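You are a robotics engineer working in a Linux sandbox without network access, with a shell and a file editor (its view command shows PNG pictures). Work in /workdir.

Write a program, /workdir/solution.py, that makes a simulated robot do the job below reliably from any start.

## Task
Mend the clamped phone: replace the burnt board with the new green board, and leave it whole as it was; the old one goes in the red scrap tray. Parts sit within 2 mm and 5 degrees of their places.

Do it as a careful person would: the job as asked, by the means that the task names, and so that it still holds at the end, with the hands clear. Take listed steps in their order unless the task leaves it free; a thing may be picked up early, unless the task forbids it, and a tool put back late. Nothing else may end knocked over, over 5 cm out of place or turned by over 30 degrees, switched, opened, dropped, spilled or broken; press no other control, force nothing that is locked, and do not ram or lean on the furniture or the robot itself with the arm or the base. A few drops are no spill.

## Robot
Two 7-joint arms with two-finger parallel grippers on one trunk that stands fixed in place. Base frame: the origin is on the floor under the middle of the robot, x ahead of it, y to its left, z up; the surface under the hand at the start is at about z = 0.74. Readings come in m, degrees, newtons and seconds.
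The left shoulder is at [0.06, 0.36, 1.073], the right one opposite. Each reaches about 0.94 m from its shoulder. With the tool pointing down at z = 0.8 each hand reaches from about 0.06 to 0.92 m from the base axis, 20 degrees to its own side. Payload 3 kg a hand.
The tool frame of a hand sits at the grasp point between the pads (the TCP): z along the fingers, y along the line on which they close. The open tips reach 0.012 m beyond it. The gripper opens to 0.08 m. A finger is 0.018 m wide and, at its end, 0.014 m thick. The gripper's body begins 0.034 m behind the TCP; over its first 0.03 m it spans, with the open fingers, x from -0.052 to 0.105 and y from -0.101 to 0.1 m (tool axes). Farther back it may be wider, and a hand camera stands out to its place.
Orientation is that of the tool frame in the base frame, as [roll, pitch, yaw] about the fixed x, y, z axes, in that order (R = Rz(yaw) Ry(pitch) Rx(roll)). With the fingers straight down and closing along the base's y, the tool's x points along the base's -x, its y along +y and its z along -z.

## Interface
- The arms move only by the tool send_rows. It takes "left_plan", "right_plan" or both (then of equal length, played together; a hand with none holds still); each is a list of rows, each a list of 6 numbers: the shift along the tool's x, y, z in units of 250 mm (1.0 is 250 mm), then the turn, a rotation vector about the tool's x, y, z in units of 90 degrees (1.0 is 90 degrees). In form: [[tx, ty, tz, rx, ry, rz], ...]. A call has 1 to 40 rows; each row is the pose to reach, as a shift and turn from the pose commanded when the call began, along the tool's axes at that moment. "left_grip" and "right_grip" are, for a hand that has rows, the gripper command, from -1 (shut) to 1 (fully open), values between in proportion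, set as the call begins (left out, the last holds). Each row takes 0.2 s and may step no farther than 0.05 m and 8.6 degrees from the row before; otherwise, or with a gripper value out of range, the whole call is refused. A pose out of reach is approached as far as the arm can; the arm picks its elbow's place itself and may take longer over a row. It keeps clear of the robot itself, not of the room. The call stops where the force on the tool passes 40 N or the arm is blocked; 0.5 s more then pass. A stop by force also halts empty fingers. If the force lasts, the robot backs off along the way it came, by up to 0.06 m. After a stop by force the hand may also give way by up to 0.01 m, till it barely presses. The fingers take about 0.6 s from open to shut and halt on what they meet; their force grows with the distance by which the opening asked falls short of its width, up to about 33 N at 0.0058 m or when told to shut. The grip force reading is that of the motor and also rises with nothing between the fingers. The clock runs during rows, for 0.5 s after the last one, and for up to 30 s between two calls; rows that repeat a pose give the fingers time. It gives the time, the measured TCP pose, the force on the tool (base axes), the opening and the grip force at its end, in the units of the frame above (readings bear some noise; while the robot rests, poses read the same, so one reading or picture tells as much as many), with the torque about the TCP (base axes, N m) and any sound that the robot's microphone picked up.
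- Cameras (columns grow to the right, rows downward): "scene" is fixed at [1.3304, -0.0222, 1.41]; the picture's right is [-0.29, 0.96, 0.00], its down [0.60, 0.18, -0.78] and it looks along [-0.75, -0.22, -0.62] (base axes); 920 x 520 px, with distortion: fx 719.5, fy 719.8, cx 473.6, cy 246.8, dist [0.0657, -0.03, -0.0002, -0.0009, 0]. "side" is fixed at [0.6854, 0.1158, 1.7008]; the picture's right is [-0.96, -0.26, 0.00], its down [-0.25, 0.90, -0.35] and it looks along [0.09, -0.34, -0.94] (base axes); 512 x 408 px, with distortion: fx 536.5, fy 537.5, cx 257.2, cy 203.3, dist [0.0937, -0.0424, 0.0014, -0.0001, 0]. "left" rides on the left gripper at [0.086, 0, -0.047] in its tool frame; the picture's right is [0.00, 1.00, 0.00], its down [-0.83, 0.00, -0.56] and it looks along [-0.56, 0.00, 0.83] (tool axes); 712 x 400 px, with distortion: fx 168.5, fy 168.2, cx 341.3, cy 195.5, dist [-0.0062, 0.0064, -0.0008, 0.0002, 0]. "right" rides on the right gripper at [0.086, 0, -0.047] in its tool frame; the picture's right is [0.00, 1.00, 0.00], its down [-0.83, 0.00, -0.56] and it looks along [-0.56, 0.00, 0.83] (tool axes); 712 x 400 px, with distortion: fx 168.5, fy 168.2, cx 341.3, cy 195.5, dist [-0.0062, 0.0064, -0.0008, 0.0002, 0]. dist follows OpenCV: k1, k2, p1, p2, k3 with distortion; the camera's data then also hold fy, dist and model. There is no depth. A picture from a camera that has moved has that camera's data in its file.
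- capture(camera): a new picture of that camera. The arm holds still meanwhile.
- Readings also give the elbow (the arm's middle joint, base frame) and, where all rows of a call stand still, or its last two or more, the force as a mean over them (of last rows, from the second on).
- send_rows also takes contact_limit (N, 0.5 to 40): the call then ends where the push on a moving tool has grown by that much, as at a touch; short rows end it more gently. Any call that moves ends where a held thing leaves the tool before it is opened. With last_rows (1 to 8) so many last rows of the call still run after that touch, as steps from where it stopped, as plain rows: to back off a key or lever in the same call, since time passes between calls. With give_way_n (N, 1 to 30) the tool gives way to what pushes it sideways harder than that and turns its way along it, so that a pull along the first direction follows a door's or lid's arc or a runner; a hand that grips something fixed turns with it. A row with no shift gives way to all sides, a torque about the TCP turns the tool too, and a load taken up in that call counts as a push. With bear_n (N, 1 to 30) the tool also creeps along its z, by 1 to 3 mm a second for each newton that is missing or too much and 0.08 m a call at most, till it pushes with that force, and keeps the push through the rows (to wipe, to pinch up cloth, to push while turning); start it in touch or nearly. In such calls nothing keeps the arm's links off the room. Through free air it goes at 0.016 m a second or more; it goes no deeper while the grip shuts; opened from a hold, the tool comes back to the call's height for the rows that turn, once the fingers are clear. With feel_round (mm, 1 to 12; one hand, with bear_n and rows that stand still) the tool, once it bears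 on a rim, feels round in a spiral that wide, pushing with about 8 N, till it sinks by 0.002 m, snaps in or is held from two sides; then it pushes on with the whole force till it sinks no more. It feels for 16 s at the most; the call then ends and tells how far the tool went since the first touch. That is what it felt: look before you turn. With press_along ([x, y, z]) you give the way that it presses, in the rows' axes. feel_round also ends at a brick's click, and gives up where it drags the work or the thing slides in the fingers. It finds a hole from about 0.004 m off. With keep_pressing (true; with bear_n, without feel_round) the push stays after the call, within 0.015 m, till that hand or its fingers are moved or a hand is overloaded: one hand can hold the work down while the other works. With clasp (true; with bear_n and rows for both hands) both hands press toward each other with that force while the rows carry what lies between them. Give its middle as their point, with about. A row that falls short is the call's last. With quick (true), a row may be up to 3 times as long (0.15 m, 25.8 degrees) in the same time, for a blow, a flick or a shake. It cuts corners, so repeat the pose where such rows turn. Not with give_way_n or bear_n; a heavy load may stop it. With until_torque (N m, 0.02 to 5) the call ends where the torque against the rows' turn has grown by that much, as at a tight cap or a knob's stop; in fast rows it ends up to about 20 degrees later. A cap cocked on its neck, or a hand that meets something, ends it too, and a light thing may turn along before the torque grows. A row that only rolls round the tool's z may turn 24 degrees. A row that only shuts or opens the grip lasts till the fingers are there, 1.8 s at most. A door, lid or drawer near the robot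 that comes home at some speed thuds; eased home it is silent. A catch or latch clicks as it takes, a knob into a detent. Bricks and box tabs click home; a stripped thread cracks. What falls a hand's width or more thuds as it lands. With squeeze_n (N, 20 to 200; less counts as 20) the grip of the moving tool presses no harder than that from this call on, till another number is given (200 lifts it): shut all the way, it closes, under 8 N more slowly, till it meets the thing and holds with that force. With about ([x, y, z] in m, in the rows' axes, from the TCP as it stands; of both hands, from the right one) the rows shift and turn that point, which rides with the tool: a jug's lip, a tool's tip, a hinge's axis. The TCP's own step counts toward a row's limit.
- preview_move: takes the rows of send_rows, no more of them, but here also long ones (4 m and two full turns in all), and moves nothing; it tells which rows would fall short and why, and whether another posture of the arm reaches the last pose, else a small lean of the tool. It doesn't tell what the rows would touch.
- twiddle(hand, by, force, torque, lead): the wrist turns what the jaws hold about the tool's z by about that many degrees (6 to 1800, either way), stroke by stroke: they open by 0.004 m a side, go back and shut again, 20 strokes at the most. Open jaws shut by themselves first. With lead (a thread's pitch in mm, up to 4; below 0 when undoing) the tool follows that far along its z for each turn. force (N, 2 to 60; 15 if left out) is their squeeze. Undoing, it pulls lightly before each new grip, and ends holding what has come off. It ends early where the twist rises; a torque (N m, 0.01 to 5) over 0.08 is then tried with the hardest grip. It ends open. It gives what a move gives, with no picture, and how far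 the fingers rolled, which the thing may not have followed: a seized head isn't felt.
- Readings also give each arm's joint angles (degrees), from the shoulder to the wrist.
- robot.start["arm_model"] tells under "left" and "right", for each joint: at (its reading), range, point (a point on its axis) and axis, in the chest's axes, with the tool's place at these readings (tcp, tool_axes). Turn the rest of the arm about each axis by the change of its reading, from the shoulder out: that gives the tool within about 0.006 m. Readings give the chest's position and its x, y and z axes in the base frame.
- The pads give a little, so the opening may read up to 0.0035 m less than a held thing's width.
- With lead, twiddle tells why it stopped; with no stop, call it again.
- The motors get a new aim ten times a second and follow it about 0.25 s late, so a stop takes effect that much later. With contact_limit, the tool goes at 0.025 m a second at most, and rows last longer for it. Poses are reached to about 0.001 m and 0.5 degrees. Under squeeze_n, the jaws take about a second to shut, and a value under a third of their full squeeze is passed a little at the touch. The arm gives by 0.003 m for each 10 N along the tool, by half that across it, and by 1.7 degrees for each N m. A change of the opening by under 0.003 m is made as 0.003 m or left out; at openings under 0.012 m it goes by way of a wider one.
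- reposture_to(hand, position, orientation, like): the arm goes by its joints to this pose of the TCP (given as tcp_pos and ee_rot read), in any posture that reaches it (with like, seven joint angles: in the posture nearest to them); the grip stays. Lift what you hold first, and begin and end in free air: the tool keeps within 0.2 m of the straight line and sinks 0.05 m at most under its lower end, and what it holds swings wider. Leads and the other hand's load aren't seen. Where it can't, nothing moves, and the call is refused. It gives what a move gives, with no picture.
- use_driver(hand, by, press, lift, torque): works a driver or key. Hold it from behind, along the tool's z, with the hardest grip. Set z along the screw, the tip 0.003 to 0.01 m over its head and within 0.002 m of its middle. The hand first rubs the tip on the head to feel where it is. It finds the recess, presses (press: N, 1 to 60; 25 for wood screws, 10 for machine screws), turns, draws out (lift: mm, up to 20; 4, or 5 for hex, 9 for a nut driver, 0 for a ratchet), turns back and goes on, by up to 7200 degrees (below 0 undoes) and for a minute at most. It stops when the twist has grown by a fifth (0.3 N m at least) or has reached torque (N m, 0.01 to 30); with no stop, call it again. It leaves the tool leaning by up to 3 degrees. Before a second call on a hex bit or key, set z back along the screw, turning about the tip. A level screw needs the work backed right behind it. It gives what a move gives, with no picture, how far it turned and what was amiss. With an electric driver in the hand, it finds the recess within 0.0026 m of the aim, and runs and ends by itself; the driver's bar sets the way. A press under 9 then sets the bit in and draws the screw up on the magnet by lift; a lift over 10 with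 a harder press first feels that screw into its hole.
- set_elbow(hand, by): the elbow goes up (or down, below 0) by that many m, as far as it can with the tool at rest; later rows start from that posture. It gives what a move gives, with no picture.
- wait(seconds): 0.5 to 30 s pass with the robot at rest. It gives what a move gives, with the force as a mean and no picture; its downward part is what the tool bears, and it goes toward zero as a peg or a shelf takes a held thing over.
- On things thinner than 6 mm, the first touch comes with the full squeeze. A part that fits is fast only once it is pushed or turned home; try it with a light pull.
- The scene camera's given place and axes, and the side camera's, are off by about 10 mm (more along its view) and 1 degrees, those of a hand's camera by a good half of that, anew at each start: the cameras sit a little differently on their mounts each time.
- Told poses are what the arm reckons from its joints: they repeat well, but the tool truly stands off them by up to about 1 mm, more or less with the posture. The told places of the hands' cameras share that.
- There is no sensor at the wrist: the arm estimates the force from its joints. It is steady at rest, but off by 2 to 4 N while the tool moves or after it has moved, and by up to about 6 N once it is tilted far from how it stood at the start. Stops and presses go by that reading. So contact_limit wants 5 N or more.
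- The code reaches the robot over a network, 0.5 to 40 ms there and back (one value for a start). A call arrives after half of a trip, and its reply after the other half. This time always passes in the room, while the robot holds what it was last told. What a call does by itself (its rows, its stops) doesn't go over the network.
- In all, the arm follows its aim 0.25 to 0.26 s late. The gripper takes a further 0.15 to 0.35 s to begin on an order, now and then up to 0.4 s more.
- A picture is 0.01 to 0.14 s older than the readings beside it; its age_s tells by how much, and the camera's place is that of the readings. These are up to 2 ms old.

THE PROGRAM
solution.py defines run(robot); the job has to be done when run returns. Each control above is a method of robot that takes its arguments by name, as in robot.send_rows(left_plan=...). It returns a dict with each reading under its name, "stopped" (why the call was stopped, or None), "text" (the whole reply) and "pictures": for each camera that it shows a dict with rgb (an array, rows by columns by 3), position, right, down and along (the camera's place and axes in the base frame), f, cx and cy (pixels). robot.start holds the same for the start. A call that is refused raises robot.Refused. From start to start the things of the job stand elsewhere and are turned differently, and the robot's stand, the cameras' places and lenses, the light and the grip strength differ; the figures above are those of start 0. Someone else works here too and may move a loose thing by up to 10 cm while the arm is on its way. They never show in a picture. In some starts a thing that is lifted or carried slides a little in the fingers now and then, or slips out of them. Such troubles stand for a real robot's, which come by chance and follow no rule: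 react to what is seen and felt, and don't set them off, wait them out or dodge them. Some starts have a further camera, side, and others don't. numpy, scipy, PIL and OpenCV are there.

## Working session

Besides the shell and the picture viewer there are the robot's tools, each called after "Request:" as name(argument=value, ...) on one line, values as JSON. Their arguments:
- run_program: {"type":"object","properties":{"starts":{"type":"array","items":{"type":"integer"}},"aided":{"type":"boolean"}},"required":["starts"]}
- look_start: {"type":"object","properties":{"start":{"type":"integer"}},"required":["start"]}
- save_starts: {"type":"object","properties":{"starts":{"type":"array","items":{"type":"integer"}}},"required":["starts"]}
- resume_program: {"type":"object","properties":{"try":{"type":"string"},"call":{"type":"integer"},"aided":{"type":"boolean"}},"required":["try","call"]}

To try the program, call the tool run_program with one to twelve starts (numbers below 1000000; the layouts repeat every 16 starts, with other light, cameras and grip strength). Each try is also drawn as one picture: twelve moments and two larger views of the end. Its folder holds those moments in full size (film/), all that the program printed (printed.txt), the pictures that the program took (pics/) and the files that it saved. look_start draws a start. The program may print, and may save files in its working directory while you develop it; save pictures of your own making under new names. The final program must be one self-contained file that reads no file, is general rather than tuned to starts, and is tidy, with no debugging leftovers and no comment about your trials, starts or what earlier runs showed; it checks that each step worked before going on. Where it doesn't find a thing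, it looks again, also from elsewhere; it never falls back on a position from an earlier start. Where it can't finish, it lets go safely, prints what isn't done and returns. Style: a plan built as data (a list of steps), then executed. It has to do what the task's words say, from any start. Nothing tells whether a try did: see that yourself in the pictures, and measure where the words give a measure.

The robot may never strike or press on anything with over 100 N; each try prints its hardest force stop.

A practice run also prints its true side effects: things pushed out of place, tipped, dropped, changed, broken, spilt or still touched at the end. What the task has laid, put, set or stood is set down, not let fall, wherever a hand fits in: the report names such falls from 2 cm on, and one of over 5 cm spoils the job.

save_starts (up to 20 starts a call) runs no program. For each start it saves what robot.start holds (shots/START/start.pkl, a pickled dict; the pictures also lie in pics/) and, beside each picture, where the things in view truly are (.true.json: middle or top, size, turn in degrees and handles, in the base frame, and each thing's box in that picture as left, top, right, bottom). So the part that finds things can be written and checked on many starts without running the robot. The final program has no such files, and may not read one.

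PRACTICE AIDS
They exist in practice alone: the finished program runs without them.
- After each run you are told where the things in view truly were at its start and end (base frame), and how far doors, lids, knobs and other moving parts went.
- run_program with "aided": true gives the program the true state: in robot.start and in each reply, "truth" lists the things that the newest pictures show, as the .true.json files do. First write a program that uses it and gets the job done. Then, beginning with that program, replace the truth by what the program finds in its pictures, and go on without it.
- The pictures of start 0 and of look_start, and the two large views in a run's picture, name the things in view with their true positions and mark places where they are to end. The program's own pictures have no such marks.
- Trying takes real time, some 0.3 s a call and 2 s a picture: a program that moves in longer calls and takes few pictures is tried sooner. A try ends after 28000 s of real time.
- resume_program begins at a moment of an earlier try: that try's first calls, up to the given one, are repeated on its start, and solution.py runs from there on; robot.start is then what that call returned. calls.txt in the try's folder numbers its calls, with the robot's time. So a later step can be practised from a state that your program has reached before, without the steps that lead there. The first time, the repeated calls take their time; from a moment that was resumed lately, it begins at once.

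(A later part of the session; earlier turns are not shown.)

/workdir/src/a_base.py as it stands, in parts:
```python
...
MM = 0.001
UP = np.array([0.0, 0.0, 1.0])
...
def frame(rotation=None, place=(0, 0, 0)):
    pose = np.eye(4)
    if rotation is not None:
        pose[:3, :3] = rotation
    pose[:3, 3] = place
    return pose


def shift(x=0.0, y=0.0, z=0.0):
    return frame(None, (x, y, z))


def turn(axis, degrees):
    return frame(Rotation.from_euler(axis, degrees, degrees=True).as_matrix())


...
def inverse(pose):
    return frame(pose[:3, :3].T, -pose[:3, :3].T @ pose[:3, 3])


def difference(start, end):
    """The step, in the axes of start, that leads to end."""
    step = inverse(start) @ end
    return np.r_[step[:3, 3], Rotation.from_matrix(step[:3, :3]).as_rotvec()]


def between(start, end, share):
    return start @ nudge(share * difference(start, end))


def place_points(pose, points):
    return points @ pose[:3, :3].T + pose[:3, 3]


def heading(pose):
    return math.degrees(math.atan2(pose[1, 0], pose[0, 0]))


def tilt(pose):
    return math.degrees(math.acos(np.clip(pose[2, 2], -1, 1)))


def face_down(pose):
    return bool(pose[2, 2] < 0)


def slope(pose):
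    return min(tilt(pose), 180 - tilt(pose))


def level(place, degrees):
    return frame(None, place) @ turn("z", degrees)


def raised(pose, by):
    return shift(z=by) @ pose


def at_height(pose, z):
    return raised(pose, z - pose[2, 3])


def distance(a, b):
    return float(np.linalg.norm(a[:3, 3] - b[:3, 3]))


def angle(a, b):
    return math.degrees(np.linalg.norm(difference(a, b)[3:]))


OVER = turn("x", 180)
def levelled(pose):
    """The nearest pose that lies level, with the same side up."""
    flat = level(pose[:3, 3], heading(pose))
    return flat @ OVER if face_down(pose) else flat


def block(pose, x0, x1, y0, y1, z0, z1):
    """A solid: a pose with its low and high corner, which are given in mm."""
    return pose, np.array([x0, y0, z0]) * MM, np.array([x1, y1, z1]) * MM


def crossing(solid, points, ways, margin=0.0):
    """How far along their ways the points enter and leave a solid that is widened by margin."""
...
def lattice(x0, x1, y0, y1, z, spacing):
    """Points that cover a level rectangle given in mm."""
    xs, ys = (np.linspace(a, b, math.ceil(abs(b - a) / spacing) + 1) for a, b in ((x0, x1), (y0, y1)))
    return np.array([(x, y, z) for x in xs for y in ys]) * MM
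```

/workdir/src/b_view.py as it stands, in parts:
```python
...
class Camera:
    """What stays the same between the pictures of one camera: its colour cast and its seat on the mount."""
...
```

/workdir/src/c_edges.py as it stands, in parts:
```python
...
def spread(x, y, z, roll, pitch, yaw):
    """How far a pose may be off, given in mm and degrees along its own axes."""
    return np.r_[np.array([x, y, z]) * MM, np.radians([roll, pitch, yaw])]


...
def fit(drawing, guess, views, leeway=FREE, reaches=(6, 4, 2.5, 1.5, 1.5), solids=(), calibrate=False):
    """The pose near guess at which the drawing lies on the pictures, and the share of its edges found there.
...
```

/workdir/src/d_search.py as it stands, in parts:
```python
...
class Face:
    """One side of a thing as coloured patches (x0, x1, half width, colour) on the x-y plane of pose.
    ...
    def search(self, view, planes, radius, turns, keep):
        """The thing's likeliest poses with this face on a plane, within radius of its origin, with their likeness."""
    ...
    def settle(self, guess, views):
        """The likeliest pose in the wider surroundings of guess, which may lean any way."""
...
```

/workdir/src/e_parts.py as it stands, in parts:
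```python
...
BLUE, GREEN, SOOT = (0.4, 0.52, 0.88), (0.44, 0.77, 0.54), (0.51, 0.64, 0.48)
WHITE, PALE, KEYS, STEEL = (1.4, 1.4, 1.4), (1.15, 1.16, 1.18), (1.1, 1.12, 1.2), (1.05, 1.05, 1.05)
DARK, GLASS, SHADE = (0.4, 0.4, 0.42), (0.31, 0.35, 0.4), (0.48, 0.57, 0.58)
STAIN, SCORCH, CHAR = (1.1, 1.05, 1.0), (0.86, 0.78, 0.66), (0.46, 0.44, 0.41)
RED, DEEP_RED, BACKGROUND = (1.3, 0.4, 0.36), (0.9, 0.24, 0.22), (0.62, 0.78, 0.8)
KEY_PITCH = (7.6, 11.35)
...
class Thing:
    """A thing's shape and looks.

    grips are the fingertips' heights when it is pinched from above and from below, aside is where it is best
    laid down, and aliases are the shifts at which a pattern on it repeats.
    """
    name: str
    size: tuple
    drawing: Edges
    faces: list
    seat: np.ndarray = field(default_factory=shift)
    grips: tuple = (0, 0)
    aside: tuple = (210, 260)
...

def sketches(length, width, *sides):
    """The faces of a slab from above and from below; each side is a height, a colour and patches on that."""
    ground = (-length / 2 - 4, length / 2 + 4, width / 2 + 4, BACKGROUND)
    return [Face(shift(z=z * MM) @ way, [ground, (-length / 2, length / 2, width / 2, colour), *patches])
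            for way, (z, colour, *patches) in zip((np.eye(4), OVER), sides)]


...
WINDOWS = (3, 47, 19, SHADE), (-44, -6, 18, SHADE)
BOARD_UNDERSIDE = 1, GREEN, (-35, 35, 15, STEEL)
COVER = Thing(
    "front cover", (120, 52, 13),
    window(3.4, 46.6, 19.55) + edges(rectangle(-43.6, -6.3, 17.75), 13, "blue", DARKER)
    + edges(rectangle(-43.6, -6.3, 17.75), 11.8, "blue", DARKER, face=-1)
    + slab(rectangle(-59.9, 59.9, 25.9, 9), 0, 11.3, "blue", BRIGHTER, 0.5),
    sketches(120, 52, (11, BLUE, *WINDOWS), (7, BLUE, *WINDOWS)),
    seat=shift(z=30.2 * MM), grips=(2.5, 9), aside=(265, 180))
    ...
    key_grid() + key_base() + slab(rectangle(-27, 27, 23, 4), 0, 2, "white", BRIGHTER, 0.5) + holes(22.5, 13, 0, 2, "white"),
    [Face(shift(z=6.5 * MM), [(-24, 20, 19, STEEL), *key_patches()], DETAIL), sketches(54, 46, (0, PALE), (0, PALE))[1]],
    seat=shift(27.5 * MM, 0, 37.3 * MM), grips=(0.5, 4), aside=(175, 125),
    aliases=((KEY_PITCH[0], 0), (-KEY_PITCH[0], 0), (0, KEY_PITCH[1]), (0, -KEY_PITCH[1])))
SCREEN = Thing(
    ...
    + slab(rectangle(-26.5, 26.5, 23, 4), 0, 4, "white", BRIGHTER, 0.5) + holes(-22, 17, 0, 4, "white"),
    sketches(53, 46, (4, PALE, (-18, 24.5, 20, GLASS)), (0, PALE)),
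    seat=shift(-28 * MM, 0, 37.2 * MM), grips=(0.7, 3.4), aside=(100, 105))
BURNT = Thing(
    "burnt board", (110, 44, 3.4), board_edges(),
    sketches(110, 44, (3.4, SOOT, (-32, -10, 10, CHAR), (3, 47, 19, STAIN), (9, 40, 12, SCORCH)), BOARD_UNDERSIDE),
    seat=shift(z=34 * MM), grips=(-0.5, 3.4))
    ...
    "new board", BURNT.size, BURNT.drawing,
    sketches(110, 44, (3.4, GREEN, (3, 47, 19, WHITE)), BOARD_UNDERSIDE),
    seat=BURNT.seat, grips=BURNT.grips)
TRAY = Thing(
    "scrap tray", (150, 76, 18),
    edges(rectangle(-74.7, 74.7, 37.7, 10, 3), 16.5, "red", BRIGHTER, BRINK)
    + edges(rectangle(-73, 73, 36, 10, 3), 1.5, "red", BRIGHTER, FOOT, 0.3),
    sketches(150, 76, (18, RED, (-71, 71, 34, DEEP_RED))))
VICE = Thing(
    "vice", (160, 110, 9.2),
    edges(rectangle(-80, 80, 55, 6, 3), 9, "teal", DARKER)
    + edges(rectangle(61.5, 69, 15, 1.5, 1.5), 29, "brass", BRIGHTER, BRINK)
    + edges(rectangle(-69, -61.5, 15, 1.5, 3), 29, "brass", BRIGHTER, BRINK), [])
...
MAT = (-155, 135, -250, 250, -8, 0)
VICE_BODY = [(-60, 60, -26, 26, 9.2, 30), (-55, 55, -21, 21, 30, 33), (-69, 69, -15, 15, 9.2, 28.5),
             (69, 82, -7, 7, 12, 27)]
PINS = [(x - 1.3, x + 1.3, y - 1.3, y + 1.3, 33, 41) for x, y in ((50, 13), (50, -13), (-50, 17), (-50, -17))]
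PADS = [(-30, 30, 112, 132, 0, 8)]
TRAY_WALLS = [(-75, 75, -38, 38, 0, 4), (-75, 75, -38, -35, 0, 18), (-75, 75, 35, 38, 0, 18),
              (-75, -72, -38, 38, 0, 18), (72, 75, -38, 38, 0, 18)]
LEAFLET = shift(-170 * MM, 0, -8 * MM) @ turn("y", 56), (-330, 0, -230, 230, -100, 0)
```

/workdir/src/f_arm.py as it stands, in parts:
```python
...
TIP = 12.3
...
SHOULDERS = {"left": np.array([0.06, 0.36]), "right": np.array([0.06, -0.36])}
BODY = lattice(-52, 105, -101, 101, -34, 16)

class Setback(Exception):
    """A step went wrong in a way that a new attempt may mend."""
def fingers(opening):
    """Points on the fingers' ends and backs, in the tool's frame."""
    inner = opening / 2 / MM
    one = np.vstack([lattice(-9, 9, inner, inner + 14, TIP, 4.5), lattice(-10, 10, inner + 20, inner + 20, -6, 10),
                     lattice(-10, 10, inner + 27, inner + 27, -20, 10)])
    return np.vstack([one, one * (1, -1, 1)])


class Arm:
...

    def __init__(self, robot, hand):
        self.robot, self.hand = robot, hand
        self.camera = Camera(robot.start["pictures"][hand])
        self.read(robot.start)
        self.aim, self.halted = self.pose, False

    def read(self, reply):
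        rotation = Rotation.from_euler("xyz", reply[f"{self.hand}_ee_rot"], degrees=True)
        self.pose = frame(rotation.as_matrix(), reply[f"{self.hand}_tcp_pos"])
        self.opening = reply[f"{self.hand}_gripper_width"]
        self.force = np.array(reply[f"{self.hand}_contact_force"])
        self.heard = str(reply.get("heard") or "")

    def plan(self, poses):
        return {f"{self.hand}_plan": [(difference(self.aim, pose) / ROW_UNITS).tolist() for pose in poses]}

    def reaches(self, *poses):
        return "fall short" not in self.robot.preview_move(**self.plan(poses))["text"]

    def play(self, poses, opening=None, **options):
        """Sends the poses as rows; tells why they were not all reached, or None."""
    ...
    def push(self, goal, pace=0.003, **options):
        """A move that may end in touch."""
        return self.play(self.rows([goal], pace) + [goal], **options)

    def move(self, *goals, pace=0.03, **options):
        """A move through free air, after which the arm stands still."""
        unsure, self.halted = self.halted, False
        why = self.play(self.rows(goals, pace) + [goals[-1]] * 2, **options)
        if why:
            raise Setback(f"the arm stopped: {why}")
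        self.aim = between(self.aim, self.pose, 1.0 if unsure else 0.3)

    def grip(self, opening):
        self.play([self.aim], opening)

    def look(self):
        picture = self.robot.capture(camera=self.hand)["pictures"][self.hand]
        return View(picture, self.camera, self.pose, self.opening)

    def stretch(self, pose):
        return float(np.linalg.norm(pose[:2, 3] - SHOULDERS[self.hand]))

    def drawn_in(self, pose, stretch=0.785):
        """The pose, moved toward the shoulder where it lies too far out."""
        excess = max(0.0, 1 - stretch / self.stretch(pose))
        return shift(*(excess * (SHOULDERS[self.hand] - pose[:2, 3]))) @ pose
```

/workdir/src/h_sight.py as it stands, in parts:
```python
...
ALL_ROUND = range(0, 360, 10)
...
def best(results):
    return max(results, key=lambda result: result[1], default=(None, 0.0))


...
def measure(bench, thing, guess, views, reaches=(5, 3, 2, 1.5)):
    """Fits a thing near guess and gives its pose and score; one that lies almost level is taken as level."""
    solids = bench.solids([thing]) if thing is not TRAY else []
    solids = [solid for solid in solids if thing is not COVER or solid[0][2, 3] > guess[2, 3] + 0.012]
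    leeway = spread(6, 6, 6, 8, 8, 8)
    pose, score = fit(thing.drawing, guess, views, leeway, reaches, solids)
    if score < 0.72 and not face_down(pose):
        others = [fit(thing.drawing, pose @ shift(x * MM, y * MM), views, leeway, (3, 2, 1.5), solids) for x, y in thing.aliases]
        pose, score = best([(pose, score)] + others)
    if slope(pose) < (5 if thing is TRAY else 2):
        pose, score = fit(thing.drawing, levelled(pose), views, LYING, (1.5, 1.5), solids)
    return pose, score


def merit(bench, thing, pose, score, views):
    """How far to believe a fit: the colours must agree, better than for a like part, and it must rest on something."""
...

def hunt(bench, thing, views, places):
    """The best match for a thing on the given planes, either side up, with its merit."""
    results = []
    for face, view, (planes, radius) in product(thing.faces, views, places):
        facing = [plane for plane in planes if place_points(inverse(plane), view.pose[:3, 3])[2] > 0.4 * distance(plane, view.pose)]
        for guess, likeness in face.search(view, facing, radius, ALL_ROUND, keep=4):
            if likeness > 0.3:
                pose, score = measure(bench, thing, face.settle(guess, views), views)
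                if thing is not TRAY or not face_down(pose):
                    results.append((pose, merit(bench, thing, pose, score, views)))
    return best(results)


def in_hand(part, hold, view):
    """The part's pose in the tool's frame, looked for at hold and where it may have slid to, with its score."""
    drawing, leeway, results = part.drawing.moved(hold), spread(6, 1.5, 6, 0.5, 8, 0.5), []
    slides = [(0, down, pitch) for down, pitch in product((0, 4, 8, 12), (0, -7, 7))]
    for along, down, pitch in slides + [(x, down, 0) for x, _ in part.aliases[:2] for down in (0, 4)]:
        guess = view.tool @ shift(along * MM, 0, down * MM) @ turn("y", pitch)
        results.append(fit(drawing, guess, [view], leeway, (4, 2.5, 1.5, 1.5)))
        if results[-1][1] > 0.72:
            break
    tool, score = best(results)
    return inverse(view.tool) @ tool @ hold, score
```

```bash
cd /workdir && python - <<'E'
p='src/e_parts.py'; s=open(p).read()
s=s.replace("aliases are the shifts at which a pattern on it repeats","aliases are the moves after which a pattern on it looks much the same")
s=s.replace("    aliases=((KEY_PITCH[0], 0), (-KEY_PITCH[0], 0), (0, KEY_PITCH[1]), (0, -KEY_PITCH[1])))",
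"    aliases=(*(shift(*step * MM) for step in np.r_[np.diag(KEY_PITCH), -np.diag(KEY_PITCH)]), shift(-6 * MM) @ turn(\"z\", 180)))")
s=s.replace('''def sketches(length, width, *sides):
    """The faces of a slab from above and from below; each side is a height, a colour and patches on that."""
    ground = (-length / 2 - 4, length / 2 + 4, width / 2 + 4, BACKGROUND)
    return [Face(shift(z=z * MM) @ way, [ground, (-length / 2, length / 2, width / 2, colour), *patches])
            for way, (z, colour, *patches) in zip((np.eye(4), OVER), sides)]
''','''def upper(length, width, z, colour, *patches):
    """A slab's face at the height z, with a strip of background round it."""
    ground = (-length / 2 - 4, length / 2 + 4, width / 2 + 4, BACKGROUND)
    return Face(shift(z=z * MM), [ground, (-length / 2, length / 2, width / 2, colour), *patches])


def lower(*sketch):
    face = upper(*sketch)
    return Face(face.pose @ OVER, face.patches)
''')
s=s.replace("BOARD_UNDERSIDE = 1, GREEN, (-35, 35, 15, STEEL)\n","")
s=s.replace("sketches(120, 52, (11, BLUE, *WINDOWS), (7, BLUE, *WINDOWS))","[upper(120, 52, 11, BLUE, *WINDOWS), lower(120, 52, 7, BLUE, *WINDOWS)]")
s=s.replace("sketches(54, 46, (0, PALE), (0, PALE))[1]]","lower(54, 46, 0, PALE)]")
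s=s.replace("sketches(53, 46, (4, PALE, (-18, 24.5, 20, GLASS)), (0, PALE))","[upper(53, 46, 4, PALE, (-18, 24.5, 20, GLASS)), lower(53, 46, 0, PALE)]")
s=s.replace("sketches(110, 44, (3.4, SOOT, (-32, -10, 10, CHAR), (3, 47, 19, STAIN), (9, 40, 12, SCORCH)), BOARD_UNDERSIDE)","[upper(110, 44, 3.4, SOOT, (-32, -10, 10, CHAR), (3, 47, 19, STAIN), (9, 40, 12, SCORCH)),\n     lower(110, 44, 1, GREEN, (-35, 35, 15, STEEL))]")
s=s.replace("sketches(110, 44, (3.4, GREEN, (3, 47, 19, WHITE)), BOARD_UNDERSIDE)","[upper(110, 44, 3.4, GREEN, (3, 47, 19, WHITE)), BURNT.faces[1]]")
s=s.replace("sketches(150, 76, (18, RED, (-71, 71, 34, DEEP_RED)))","[upper(150, 76, 18, RED, (-71, 71, 34, DEEP_RED))]")
assert 'sketches' not in s
open(p,'w').write(s)

p='src/h_sight.py'; s=open(p).read()
s=s.replace('''    if score < 0.72 and not face_down(pose):
        others = [fit(thing.drawing, pose @ shift(x * MM, y * MM), views, leeway, (3, 2, 1.5), solids) for x, y in thing.aliases]
        pose, score = best([(pose, score)] + others)
''','''    if not face_down(pose):
        others = [fit(thing.drawing, pose @ alias, views, leeway, (3, 2, 1.5), solids) for alias in thing.aliases]
        pose, score = best([(pose, score)] + others)
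''')
a=s.index("def hunt("); 
s=s[:a]+'''def hunt(bench, thing, views, places):
    """Matches for a thing on the given planes, either side up, with their merit; the best comes first."""
    results = []
    for face, view, (planes, radius) in product(thing.faces, views, places):
        facing = [plane for plane in planes if (inverse(plane) @ view.pose)[2, 3] > 0.4 * distance(plane, view.pose)]
        for guess, likeness in face.search(view, facing, radius, ALL_ROUND, keep=3):
            if likeness > 0.3:
                pose, score = measure(bench, thing, face.settle(guess, views), views)
                results.append((pose, merit(bench, thing, pose, score, views)))
    return sorted(results, key=lambda result: -result[1])


def in_hand(part, hold, view):
    """The part's pose in the tool's frame, looked for at hold and where it may have slid to, with its score."""
    drawing, leeway, results = part.drawing.moved(hold), spread(6, 1.5, 6, 0.5, 8, 0.5), []
    for along, down, pitch in product((0, -6, 6), (0, 4, 8, 12), (0, -7, 7)):
        guess = view.tool @ shift(along * MM, 0, down * MM) @ turn("y", pitch)
        results.append(fit(drawing, guess, [view], leeway, (4, 2.5, 1.5, 1.5)))
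        if results[-1][1] > 0.7:
            break
    tool, score = best(results)
    return inverse(view.tool) @ tool @ hold, score
'''
open(p,'w').write(s)

p='src/f_arm.py'; s=open(p).read()
s=s.replace("BODY = lattice(-52, 105, -101, 101, -34, 16)","BODY = np.vstack([lattice(-52, 105, -101, 101, -34, 16), lattice(-60, 120, -105, 105, -100, 60)])")
s=s.replace('''        self.robot, self.hand = robot, hand
        self.camera = Camera(robot.start["pictures"][hand])
        self.read(robot.start)
        self.aim, self.halted = self.pose, False
''','''        self.robot, self.side = robot, side
        self.camera = Camera(robot.start["pictures"][side])
        self.wrist_middle = np.mean(robot.start["arm_model"][side]["range"][-1])
        self.sounds = []
        self.read(robot.start)
        self.aim, self.halted = self.pose, False
''').replace("def __init__(self, robot, hand):","def __init__(self, robot, side):").replace("self.hand","self.side")
s=s.replace('''        self.heard = str(reply.get("heard") or "")
''','''        self.wrist = reply[f"{self.side}_joint angles"][-1]
        self.sounds += re.findall("[a-z]+", str(reply.get("heard") or ""))
''')
s=s.replace('''    def reaches(self, *poses):
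        return "fall short" not in self.robot.preview_move(**self.plan(poses))["text"]
''','''    def spin(self, goal):
        """The turn about the vertical that leads to goal's heading without passing the wrist's stop."""
        wanted = self.wrist - (heading(goal) - heading(self.aim))
        return self.wrist - (self.wrist_middle + (wanted - self.wrist_middle + 180) % 360 - 180)

    def way_to(self, goal, count):
        """Poses at even steps from the aim to goal."""
        spin = self.spin(goal)
        start = frame((turn("z", spin) @ self.aim)[:3, :3], self.aim[:3, 3])
        poses = [(between(start, goal, share), turn("z", spin * (share - 1))) for share in np.linspace(0, 1, count + 1)]
        return [frame((back @ pose)[:3, :3], pose[:3, 3]) for pose, back in poses]

    def reaches(self, *poses):
        rows = self.way_to(poses[0], 3)[1:] + list(poses[1:])
        return "fall short" not in self.robot.preview_move(**self.plan(rows))["text"]
''')
s=s.replace('''            options[f"{self.side}_grip"] = float(np.clip(opening / 0.04 - 1, -1, 1))
        for first in range(0, len(poses), 40):
            batch = poses[first:first + 40]
''','''            options[f"{self.side}_grip"] = float(np.clip(opening / 0.04 - 1, -1, 1))
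        while poses:
            count = next((k for k, pose in enumerate(poses[:40]) if angle(self.aim, pose) > 170), 40)
            batch, poses = poses[:count], poses[count:]
''')
open(p,'w').write(s)
E
cat > src/g_bench.py <<'E'


# ------------------------------------------------------------------ what stands where

TABLE = 0.74


class Bench:
    """The vice's pose and those of the loose things, as last seen, and places that were felt to be taken."""

    def __init__(self):
        self.vice, self.where, self.taken = None, {}, []

    def seat(self, part):
        return self.vice @ part.seat

    def seated(self, part, pose=None):
        """Whether no corner of the part is off its place in the phone; the cover may still stand a little proud."""
        pose = self.where.get(part) if pose is None else pose
        if pose is None:
            return False
        off = (place_points(inverse(self.seat(part)) @ pose, part.underside) - part.underside) / MM
        return abs(off[:, :2]).max() < 1.8 and -2.5 < off[:, 2].min() and off[:, 2].max() < (2.9 if part is COVER else 1.7)

    def solids(self, skip=()):
        """What may hide a thing from the camera."""
        solids = [block(self.vice, *corners) for corners in VICE_BODY]
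        for thing, pose in self.where.items():
            if thing not in skip:
                solids += [block(pose, *wall) for wall in TRAY_WALLS] if thing is TRAY else [thing.solid(pose)]
        return solids

    def ground(self, points, skip=(), margin=0.0):
        """The height of whatever lies under each point, things being taken as wider by margin."""
        fixed = [VICE.solid(self.vice), block(self.vice @ LEAFLET[0], *LEAFLET[1])]
        fixed += [block(self.vice, *corners) for corners in [MAT] + PINS + PADS]
        height = np.full(points.shape[:-1], self.vice[2, 3] + MAT[4] * MM)
        for solid in fixed + self.taken + self.solids(skip):
            enter, leave = crossing(solid, points, UP, margin)
            height = np.where(enter < leave, np.maximum(height, points[..., 2] + leave), height)
        return height

    def gap(self, pose, points, skip=(), margin=0.0):
        """How far points that ride with a pose are above what lies under them."""
        placed = place_points(pose, points)
        return float((placed[:, 2] - self.ground(placed, skip, margin)).min())

    def above(self, tool, points, clearance):
        """The tool's pose, raised where need be to clear everything, also a loose thing that has been moved."""
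        placed = place_points(tool, points)
        ground = np.maximum(self.ground(placed, margin=0.012), self.vice[2, 3] + TRAY.size[2] * MM)
        return raised(tool, max(0.0, clearance - (placed[:, 2] - ground).min()))

    def route(self, poses, points, clearance):
        """The poses, raised to one arch that keeps the points just clear of everything."""
        heights = np.array([self.above(pose, points, clearance)[2, 3] for pose in poses])
        heights = np.minimum(np.maximum.accumulate(heights), np.maximum.accumulate(heights[::-1])[::-1])
        return [at_height(pose, z) for pose, z in zip(poses, heights)]

    def floor(self, part, pose):
        """The height of the ground at a pose if it is level there, with room for the part and for the fingers."""
        length, width, _ = part.size
        room = np.vstack([lattice(-length / 2 - 6, length / 2 + 6, -width / 2 - 4, width / 2 + 4, 0, 4),
                          lattice(-15, 15, -width / 2 - 25, width / 2 + 25, 0, 4)])
        ground = self.ground(place_points(levelled(pose), room), [part], MM)
        return float(ground.mean()) if np.ptp(ground) < MM and ground.max() < self.vice[2, 3] + MM else None

    def free_spots(self, part):
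        """Places to lay the part down, the most fitting first."""
        places = lattice(-100, 300, 0, 300, 0, 10)
        for place in places[np.argsort(np.linalg.norm(places[:, :2] / MM - part.aside, axis=1))]:
            spot = self.vice @ shift(*place)
            floor = self.floor(part, spot)
            if floor is not None:
                yield at_height(spot, floor)

    def slide(self, part, way):
        """The poses that the part passes, a centimetre apart, when it is drawn one way until something stops it."""
        pose = self.where[part]
        for _ in range(15):
            pose = shift(*(0.01 * way)) @ pose
            gap = self.gap(pose, part.hull, [part], -0.003)
            if gap < -0.003:
                return
            pose = raised(pose, -max(gap, 0.0))
            yield pose
E
cat > src/i_hand.py <<'E'


# ------------------------------------------------------------------ handling parts

@dataclass(frozen=True)
class Grasp:
    """A way to pinch a part, in mm and degrees.

    way is the hand's turn on the part, x the fingers' place along it, higher their height over the usual one,
    pitch their lean about the line on which they close, and room their distance from it before they shut.
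    """
    way: float = 0
    x: float = 0
    higher: float = 0
    pitch: float = 0
    room: float = 7

    def spans(self, part):
        """The part's size along the fingers' width and between the fingers."""
        return part.size[:2] if self.way % 180 == 0 else part.size[1::-1]

    def opening(self, part):
        return (self.spans(part)[1] + 2 * self.room) * MM

    def hold(self, part, from_below):
        """The part's pose in the tool's frame."""
        tips = shift(z=part.grips[from_below] * MM) @ turn("x", 180 * from_below) @ turn("z", self.way)
        height = self.higher + 9 * abs(math.sin(math.radians(self.pitch)))
        return inverse(tips @ shift(self.x * MM, 0, height * MM) @ turn("y", self.pitch) @ shift(z=TIP * MM) @ OVER)

    @property
    def square(self):
        return self.way % 180 == 0 and abs(self.x) <= 16 and self.pitch == 0

    @property
    def awkwardness(self):
        return abs(self.x) / 4 + (7 - self.room) + abs(self.higher) + abs(self.pitch) / 15 + 12 * (not self.square)


DEPTHS = [(0, 0), (0.6, 0)] + [(higher, pitch) for higher in (-6, -3) for pitch in (-45, -30, -15, 15, 30, 45)]
GRASPS = [Grasp(way, x, higher, pitch, room) for way, x, (higher, pitch), room
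          in product((0, 180, 90, 270), (0, 8, -8, 16, -16, 28, -28, 38, -38), DEPTHS, (7, 4, 2.5))]


class Hand(Arm):
    """An arm at the bench. While it holds a part, hold is the part's pose in the tool's frame."""

    def __init__(self, robot, side, bench):
        super().__init__(robot, side)
        self.bench, self.home = bench, level((*(SHOULDERS[side] + (0.35, 0)), TABLE + 0.27), 0) @ OVER
        self.part = self.hold = self.grasp = self.view = None

    def outline(self, opening):
        points = [BODY, fingers(opening), fingers(self.opening)]
        return np.vstack(points + ([place_points(self.hold, self.part.hull)] if self.part else []))

    def travel(self, goal, opening=None, clearance=0.012):
        """Goes to the goal or, if it lies low, to above it."""
        count = math.ceil(max(1, distance(self.aim, goal) / 0.02, abs(self.spin(goal)) / 6, angle(self.aim, goal) / 6))
        points = self.outline(self.opening if opening is None else opening)
        route = self.bench.route(self.way_to(goal, count), points, clearance)
        if distance(self.aim, route[0]) > 0.004:
            self.move(route[0])
        self.move(*route, opening=opening)

    def go_home(self):
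        self.move(raised(self.aim, 0.05))
        self.travel(self.home)

    def look_at(self, place, way=0.0, back=0.03, height=0.055, opening=None):
        """A picture of a place, with the camera on the side that way names in the vice's frame."""
        tool = level(place, heading(self.bench.vice) + way) @ shift(-back, 0, height) @ OVER
        self.travel(self.drawn_in(tool), opening)
        self.view = self.look()
        return self.view

    def choose_grasp(self, part):
        """The handiest grasp for which there is room and reach, or None."""
        pose, upright, options = self.bench.where[part], self.bench.vice @ OVER, []
        for grasp in GRASPS:
            tool = pose @ inverse(grasp.hold(part, face_down(pose)))
            fits = abs(grasp.x) + 10 < grasp.spans(part)[0] / 2 and grasp.opening(part) < 0.078
            if fits and tilt(tool) > 130 and (grasp.pitch == 0 or slope(pose) > 10):
                options.append((grasp.awkwardness + angle(tool, upright) / 25 + slope(tool) / 8, grasp, tool))

        def has_room(grasp, tool):
            tips = np.vstack([fingers(grasp.opening(part)), fingers((grasp.spans(part)[1] + 4) * MM)])
            return (self.bench.gap(tool, tips, [part], MM) > -0.9 * MM and self.bench.gap(tool, BODY) > 0.5 * MM
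                    and self.bench.gap(tool @ shift(z=-0.008), np.vstack([tips, BODY]), [part]) > 0)

        roomy = (option[1:] for option in sorted(options, key=lambda option: option[0]) if has_room(*option[1:]))
        return next((grasp for grasp, tool in islice(roomy, 80) if self.reaches(raised(tool, 0.04), tool)), None)

    def pinch(self, part, grasp):
        """Comes over the part, looks at it once more, and shuts the fingers on it."""
        bench, first, pose = self.bench, self.view, self.bench.where[part]
        hold, opening = grasp.hold(part, face_down(pose)), grasp.opening(part)
        self.travel(pose @ inverse(hold) @ shift(z=-0.008), opening, 0.007)
        view = self.look()
        checked, score = measure(bench, part, pose, [view], (2.5, 1.5))
        if score < 0.35 or distance(checked, pose) > 0.005:
            raise Setback(f"the {part.name} has moved")
        pose, _ = measure(bench, part, pose, [first, view], (1.5, 1.5))
        if bench.seated(part, pose):
            pose = at_height(levelled(pose), bench.seat(part)[2, 3])
        tool = pose @ inverse(hold)
        on_floor = bench.gap(tool, fingers(opening), [part]) < 1.6 * MM and not bench.seated(part, pose)
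        self.move(tool @ shift(z=-0.008), pace=0.015)
        self.push(tool @ shift(z=1.5 * MM * on_floor), contact_limit=10)
        sunk = difference(tool, self.pose)[2]
        if sunk > -0.002:
            if on_floor:
                self.push(tool @ shift(z=sunk - 0.2 * MM))
            self.grip(0)
            if abs(self.opening / MM - grasp.spans(part)[1] + 1) < 2.5:
                self.part, self.grasp, self.hold = part, grasp, inverse(self.pose) @ pose
                self.hold[1, 3] = hold[1, 3]
                del bench.where[part]
                return
            self.grip(opening)
        self.push(self.aim @ shift(z=-0.015))
        raise Setback(f"the fingers missed the {part.name}")

    def lift(self):
        self.move(raised(self.aim, 0.012), pace=0.003)
        self.travel(self.aim, clearance=0.014)
        self.check_hold()

    def lost_hold(self):
        return self.part is not None and self.opening < (self.grasp.spans(self.part)[1] - 4) * MM

    def check_hold(self):
        """Makes sure that the part is still in the fingers and notes how it sits there."""
        part = self.part
        if self.lost_hold():
            raise Setback(f"the {part.name} has slipped out of the fingers")
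        if self.camera.calibrated:
            self.view = self.look()
            hold, score = in_hand(part, self.hold, self.view)
            moved = place_points(hold, part.underside) - place_points(self.hold, part.underside)
            if score > 0.4 and np.linalg.norm(moved, axis=1).max() > 2.2 * MM:
                self.hold = hold

    def carry(self, pose):
        """Brings the held part over a pose."""
        self.travel(pose @ inverse(self.hold), clearance=0.014)
        self.check_hold()

    def release(self, room=4.0):
        part = self.part
        self.bench.where[part] = self.pose @ self.hold
        self.push(at_height(self.aim, self.pose[2, 3]))
        self.grip((self.grasp.spans(part)[1] + 2 * room) * MM)
        self.part = None
        self.move(raised(self.aim, 0.016), pace=0.008)

    def laid(self, spot):
        """The poses in which the held part may lie on a spot, the one that needs the least turn first."""
        flat = spot @ shift(z=self.part.size[2] * MM) @ OVER if face_down(self.bench.vice @ OVER @ self.hold) else spot
        poses = [flat @ turn("z", degrees) for degrees in (0, 180, 90, 270)]
        return sorted(poses, key=lambda pose: abs(self.spin(pose @ inverse(self.hold))))

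    def lowest(self, pose):
        """The tool's pose that brings the held part as close down to a pose as there is room for."""
        tool = pose @ inverse(self.hold)
        return raised(tool, max(0.0, -self.bench.gap(tool, np.vstack([BODY + 0.002 * UP, fingers(self.opening + 0.008)]))))

    def set_down(self, *others):
        """Lays the held part on a free spot within the reach of this hand and of the others."""
        part, bench = self.part, self.bench
        spots = (spot for spot in bench.free_spots(part) if all(hand.stretch(spot) < 0.745 for hand in (self, *others)))
        poses = (pose for spot in islice(spots, 40) for pose in self.laid(spot) if bench.floor(part, pose) is not None)
        poses = (pose for pose in poses if self.lowest(pose)[2, 3] < (pose @ inverse(self.hold))[2, 3] + 0.012)
        pose = next((pose for pose in poses if self.reaches(raised(self.lowest(pose), 0.05), self.lowest(pose))), None)
        if pose is None:
            raise Setback(f"there is no room for the {part.name}")
        self.carry(pose)
        tool = self.lowest(pose)
        self.move(raised(tool, 0.02), pace=0.015)
        self.push(raised(tool, -0.002), contact_limit=10)
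        if self.pose[2, 3] > tool[2, 3] + 0.004:
            bench.taken.append(part.solid(self.pose @ self.hold))
            raise Setback(f"something lies where the {part.name} should go")
        self.release()
        bench.where[part] = pose

    def insert(self):
        """Lowers the held part into its seat, feeling round where it comes to stand on the pins."""
        tool = self.bench.seat(self.part) @ inverse(self.hold)
        self.move(self.bench.above(tool, place_points(self.hold, self.part.underside), 0.003), pace=0.006)
        self.push(raised(tool, -0.002), pace=0.002, contact_limit=20)
        for radius in (1.5, 2.5):
            if self.pose[2, 3] - tool[2, 3] > (2.3 if self.part is COVER else 1.2) * MM and not self.lost_hold():
                spiral = [turn("z", 45 * k)[:3, 0] * radius * MM * k / 16 for k in range(1, 17)]
                self.play([shift(*step) @ self.aim for step in spiral] + [self.aim] * 2)
        self.release()

    def drag(self, part):
        """Draws a part that can't be pinched where it lies to a freer place, under the shut fingertips."""
        bench, pose, tips = self.bench, self.bench.where[part], fingers(0.0)
        centre, options = place_points(pose, part.hull).mean(axis=0), []
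        for degrees in range(0, 360, 45):
            way = (bench.vice @ turn("z", degrees))[:3, 0]
            for steps, goal in enumerate(bench.slide(part, way), 1):
                cramped = bench.floor(part, goal) is None or self.stretch(goal) > 0.78
                if steps >= 3 and self.stretch(goal) < self.stretch(pose) + 0.03:
                    options.append((40 - steps if cramped else steps, way * 0.012 * steps, goal))
        for (_, step, goal), ahead, degrees in product(sorted(options, key=lambda o: o[0])[:12], (0, 0.012), (0, 90)):
            tool = level(centre + ahead * step / np.linalg.norm(step), heading(bench.vice) + degrees) @ OVER
            tool = raised(tool, -bench.gap(tool, tips))
            path = [shift(*(share * step)) @ tool for share in np.linspace(0, 1, math.ceil(np.linalg.norm(step) / 0.006) + 1)]
            clear = all(bench.gap(row, np.vstack([tips, BODY]), [part], 0.002) > -0.5 * MM for row in path)
            if clear and self.reaches(raised(tool, 0.03), tool, path[-1]):
                break
        else:
            raise Setback(f"the fingers can't get at the {part.name}")
        self.travel(tool, 0.0)
        self.push(raised(tool, -0.016), contact_limit=6)
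        self.play([at_height(row, self.aim[2, 3]) for row in path], bear_n=6)
        self.aim = self.pose
        self.move(raised(self.aim, 0.02), pace=0.008)
        bench.where[part] = goal
E
git -C /workdir status >/dev/null 2>&1; mv src/i_job.py src/j_job.py
```

```text
(no output)
```

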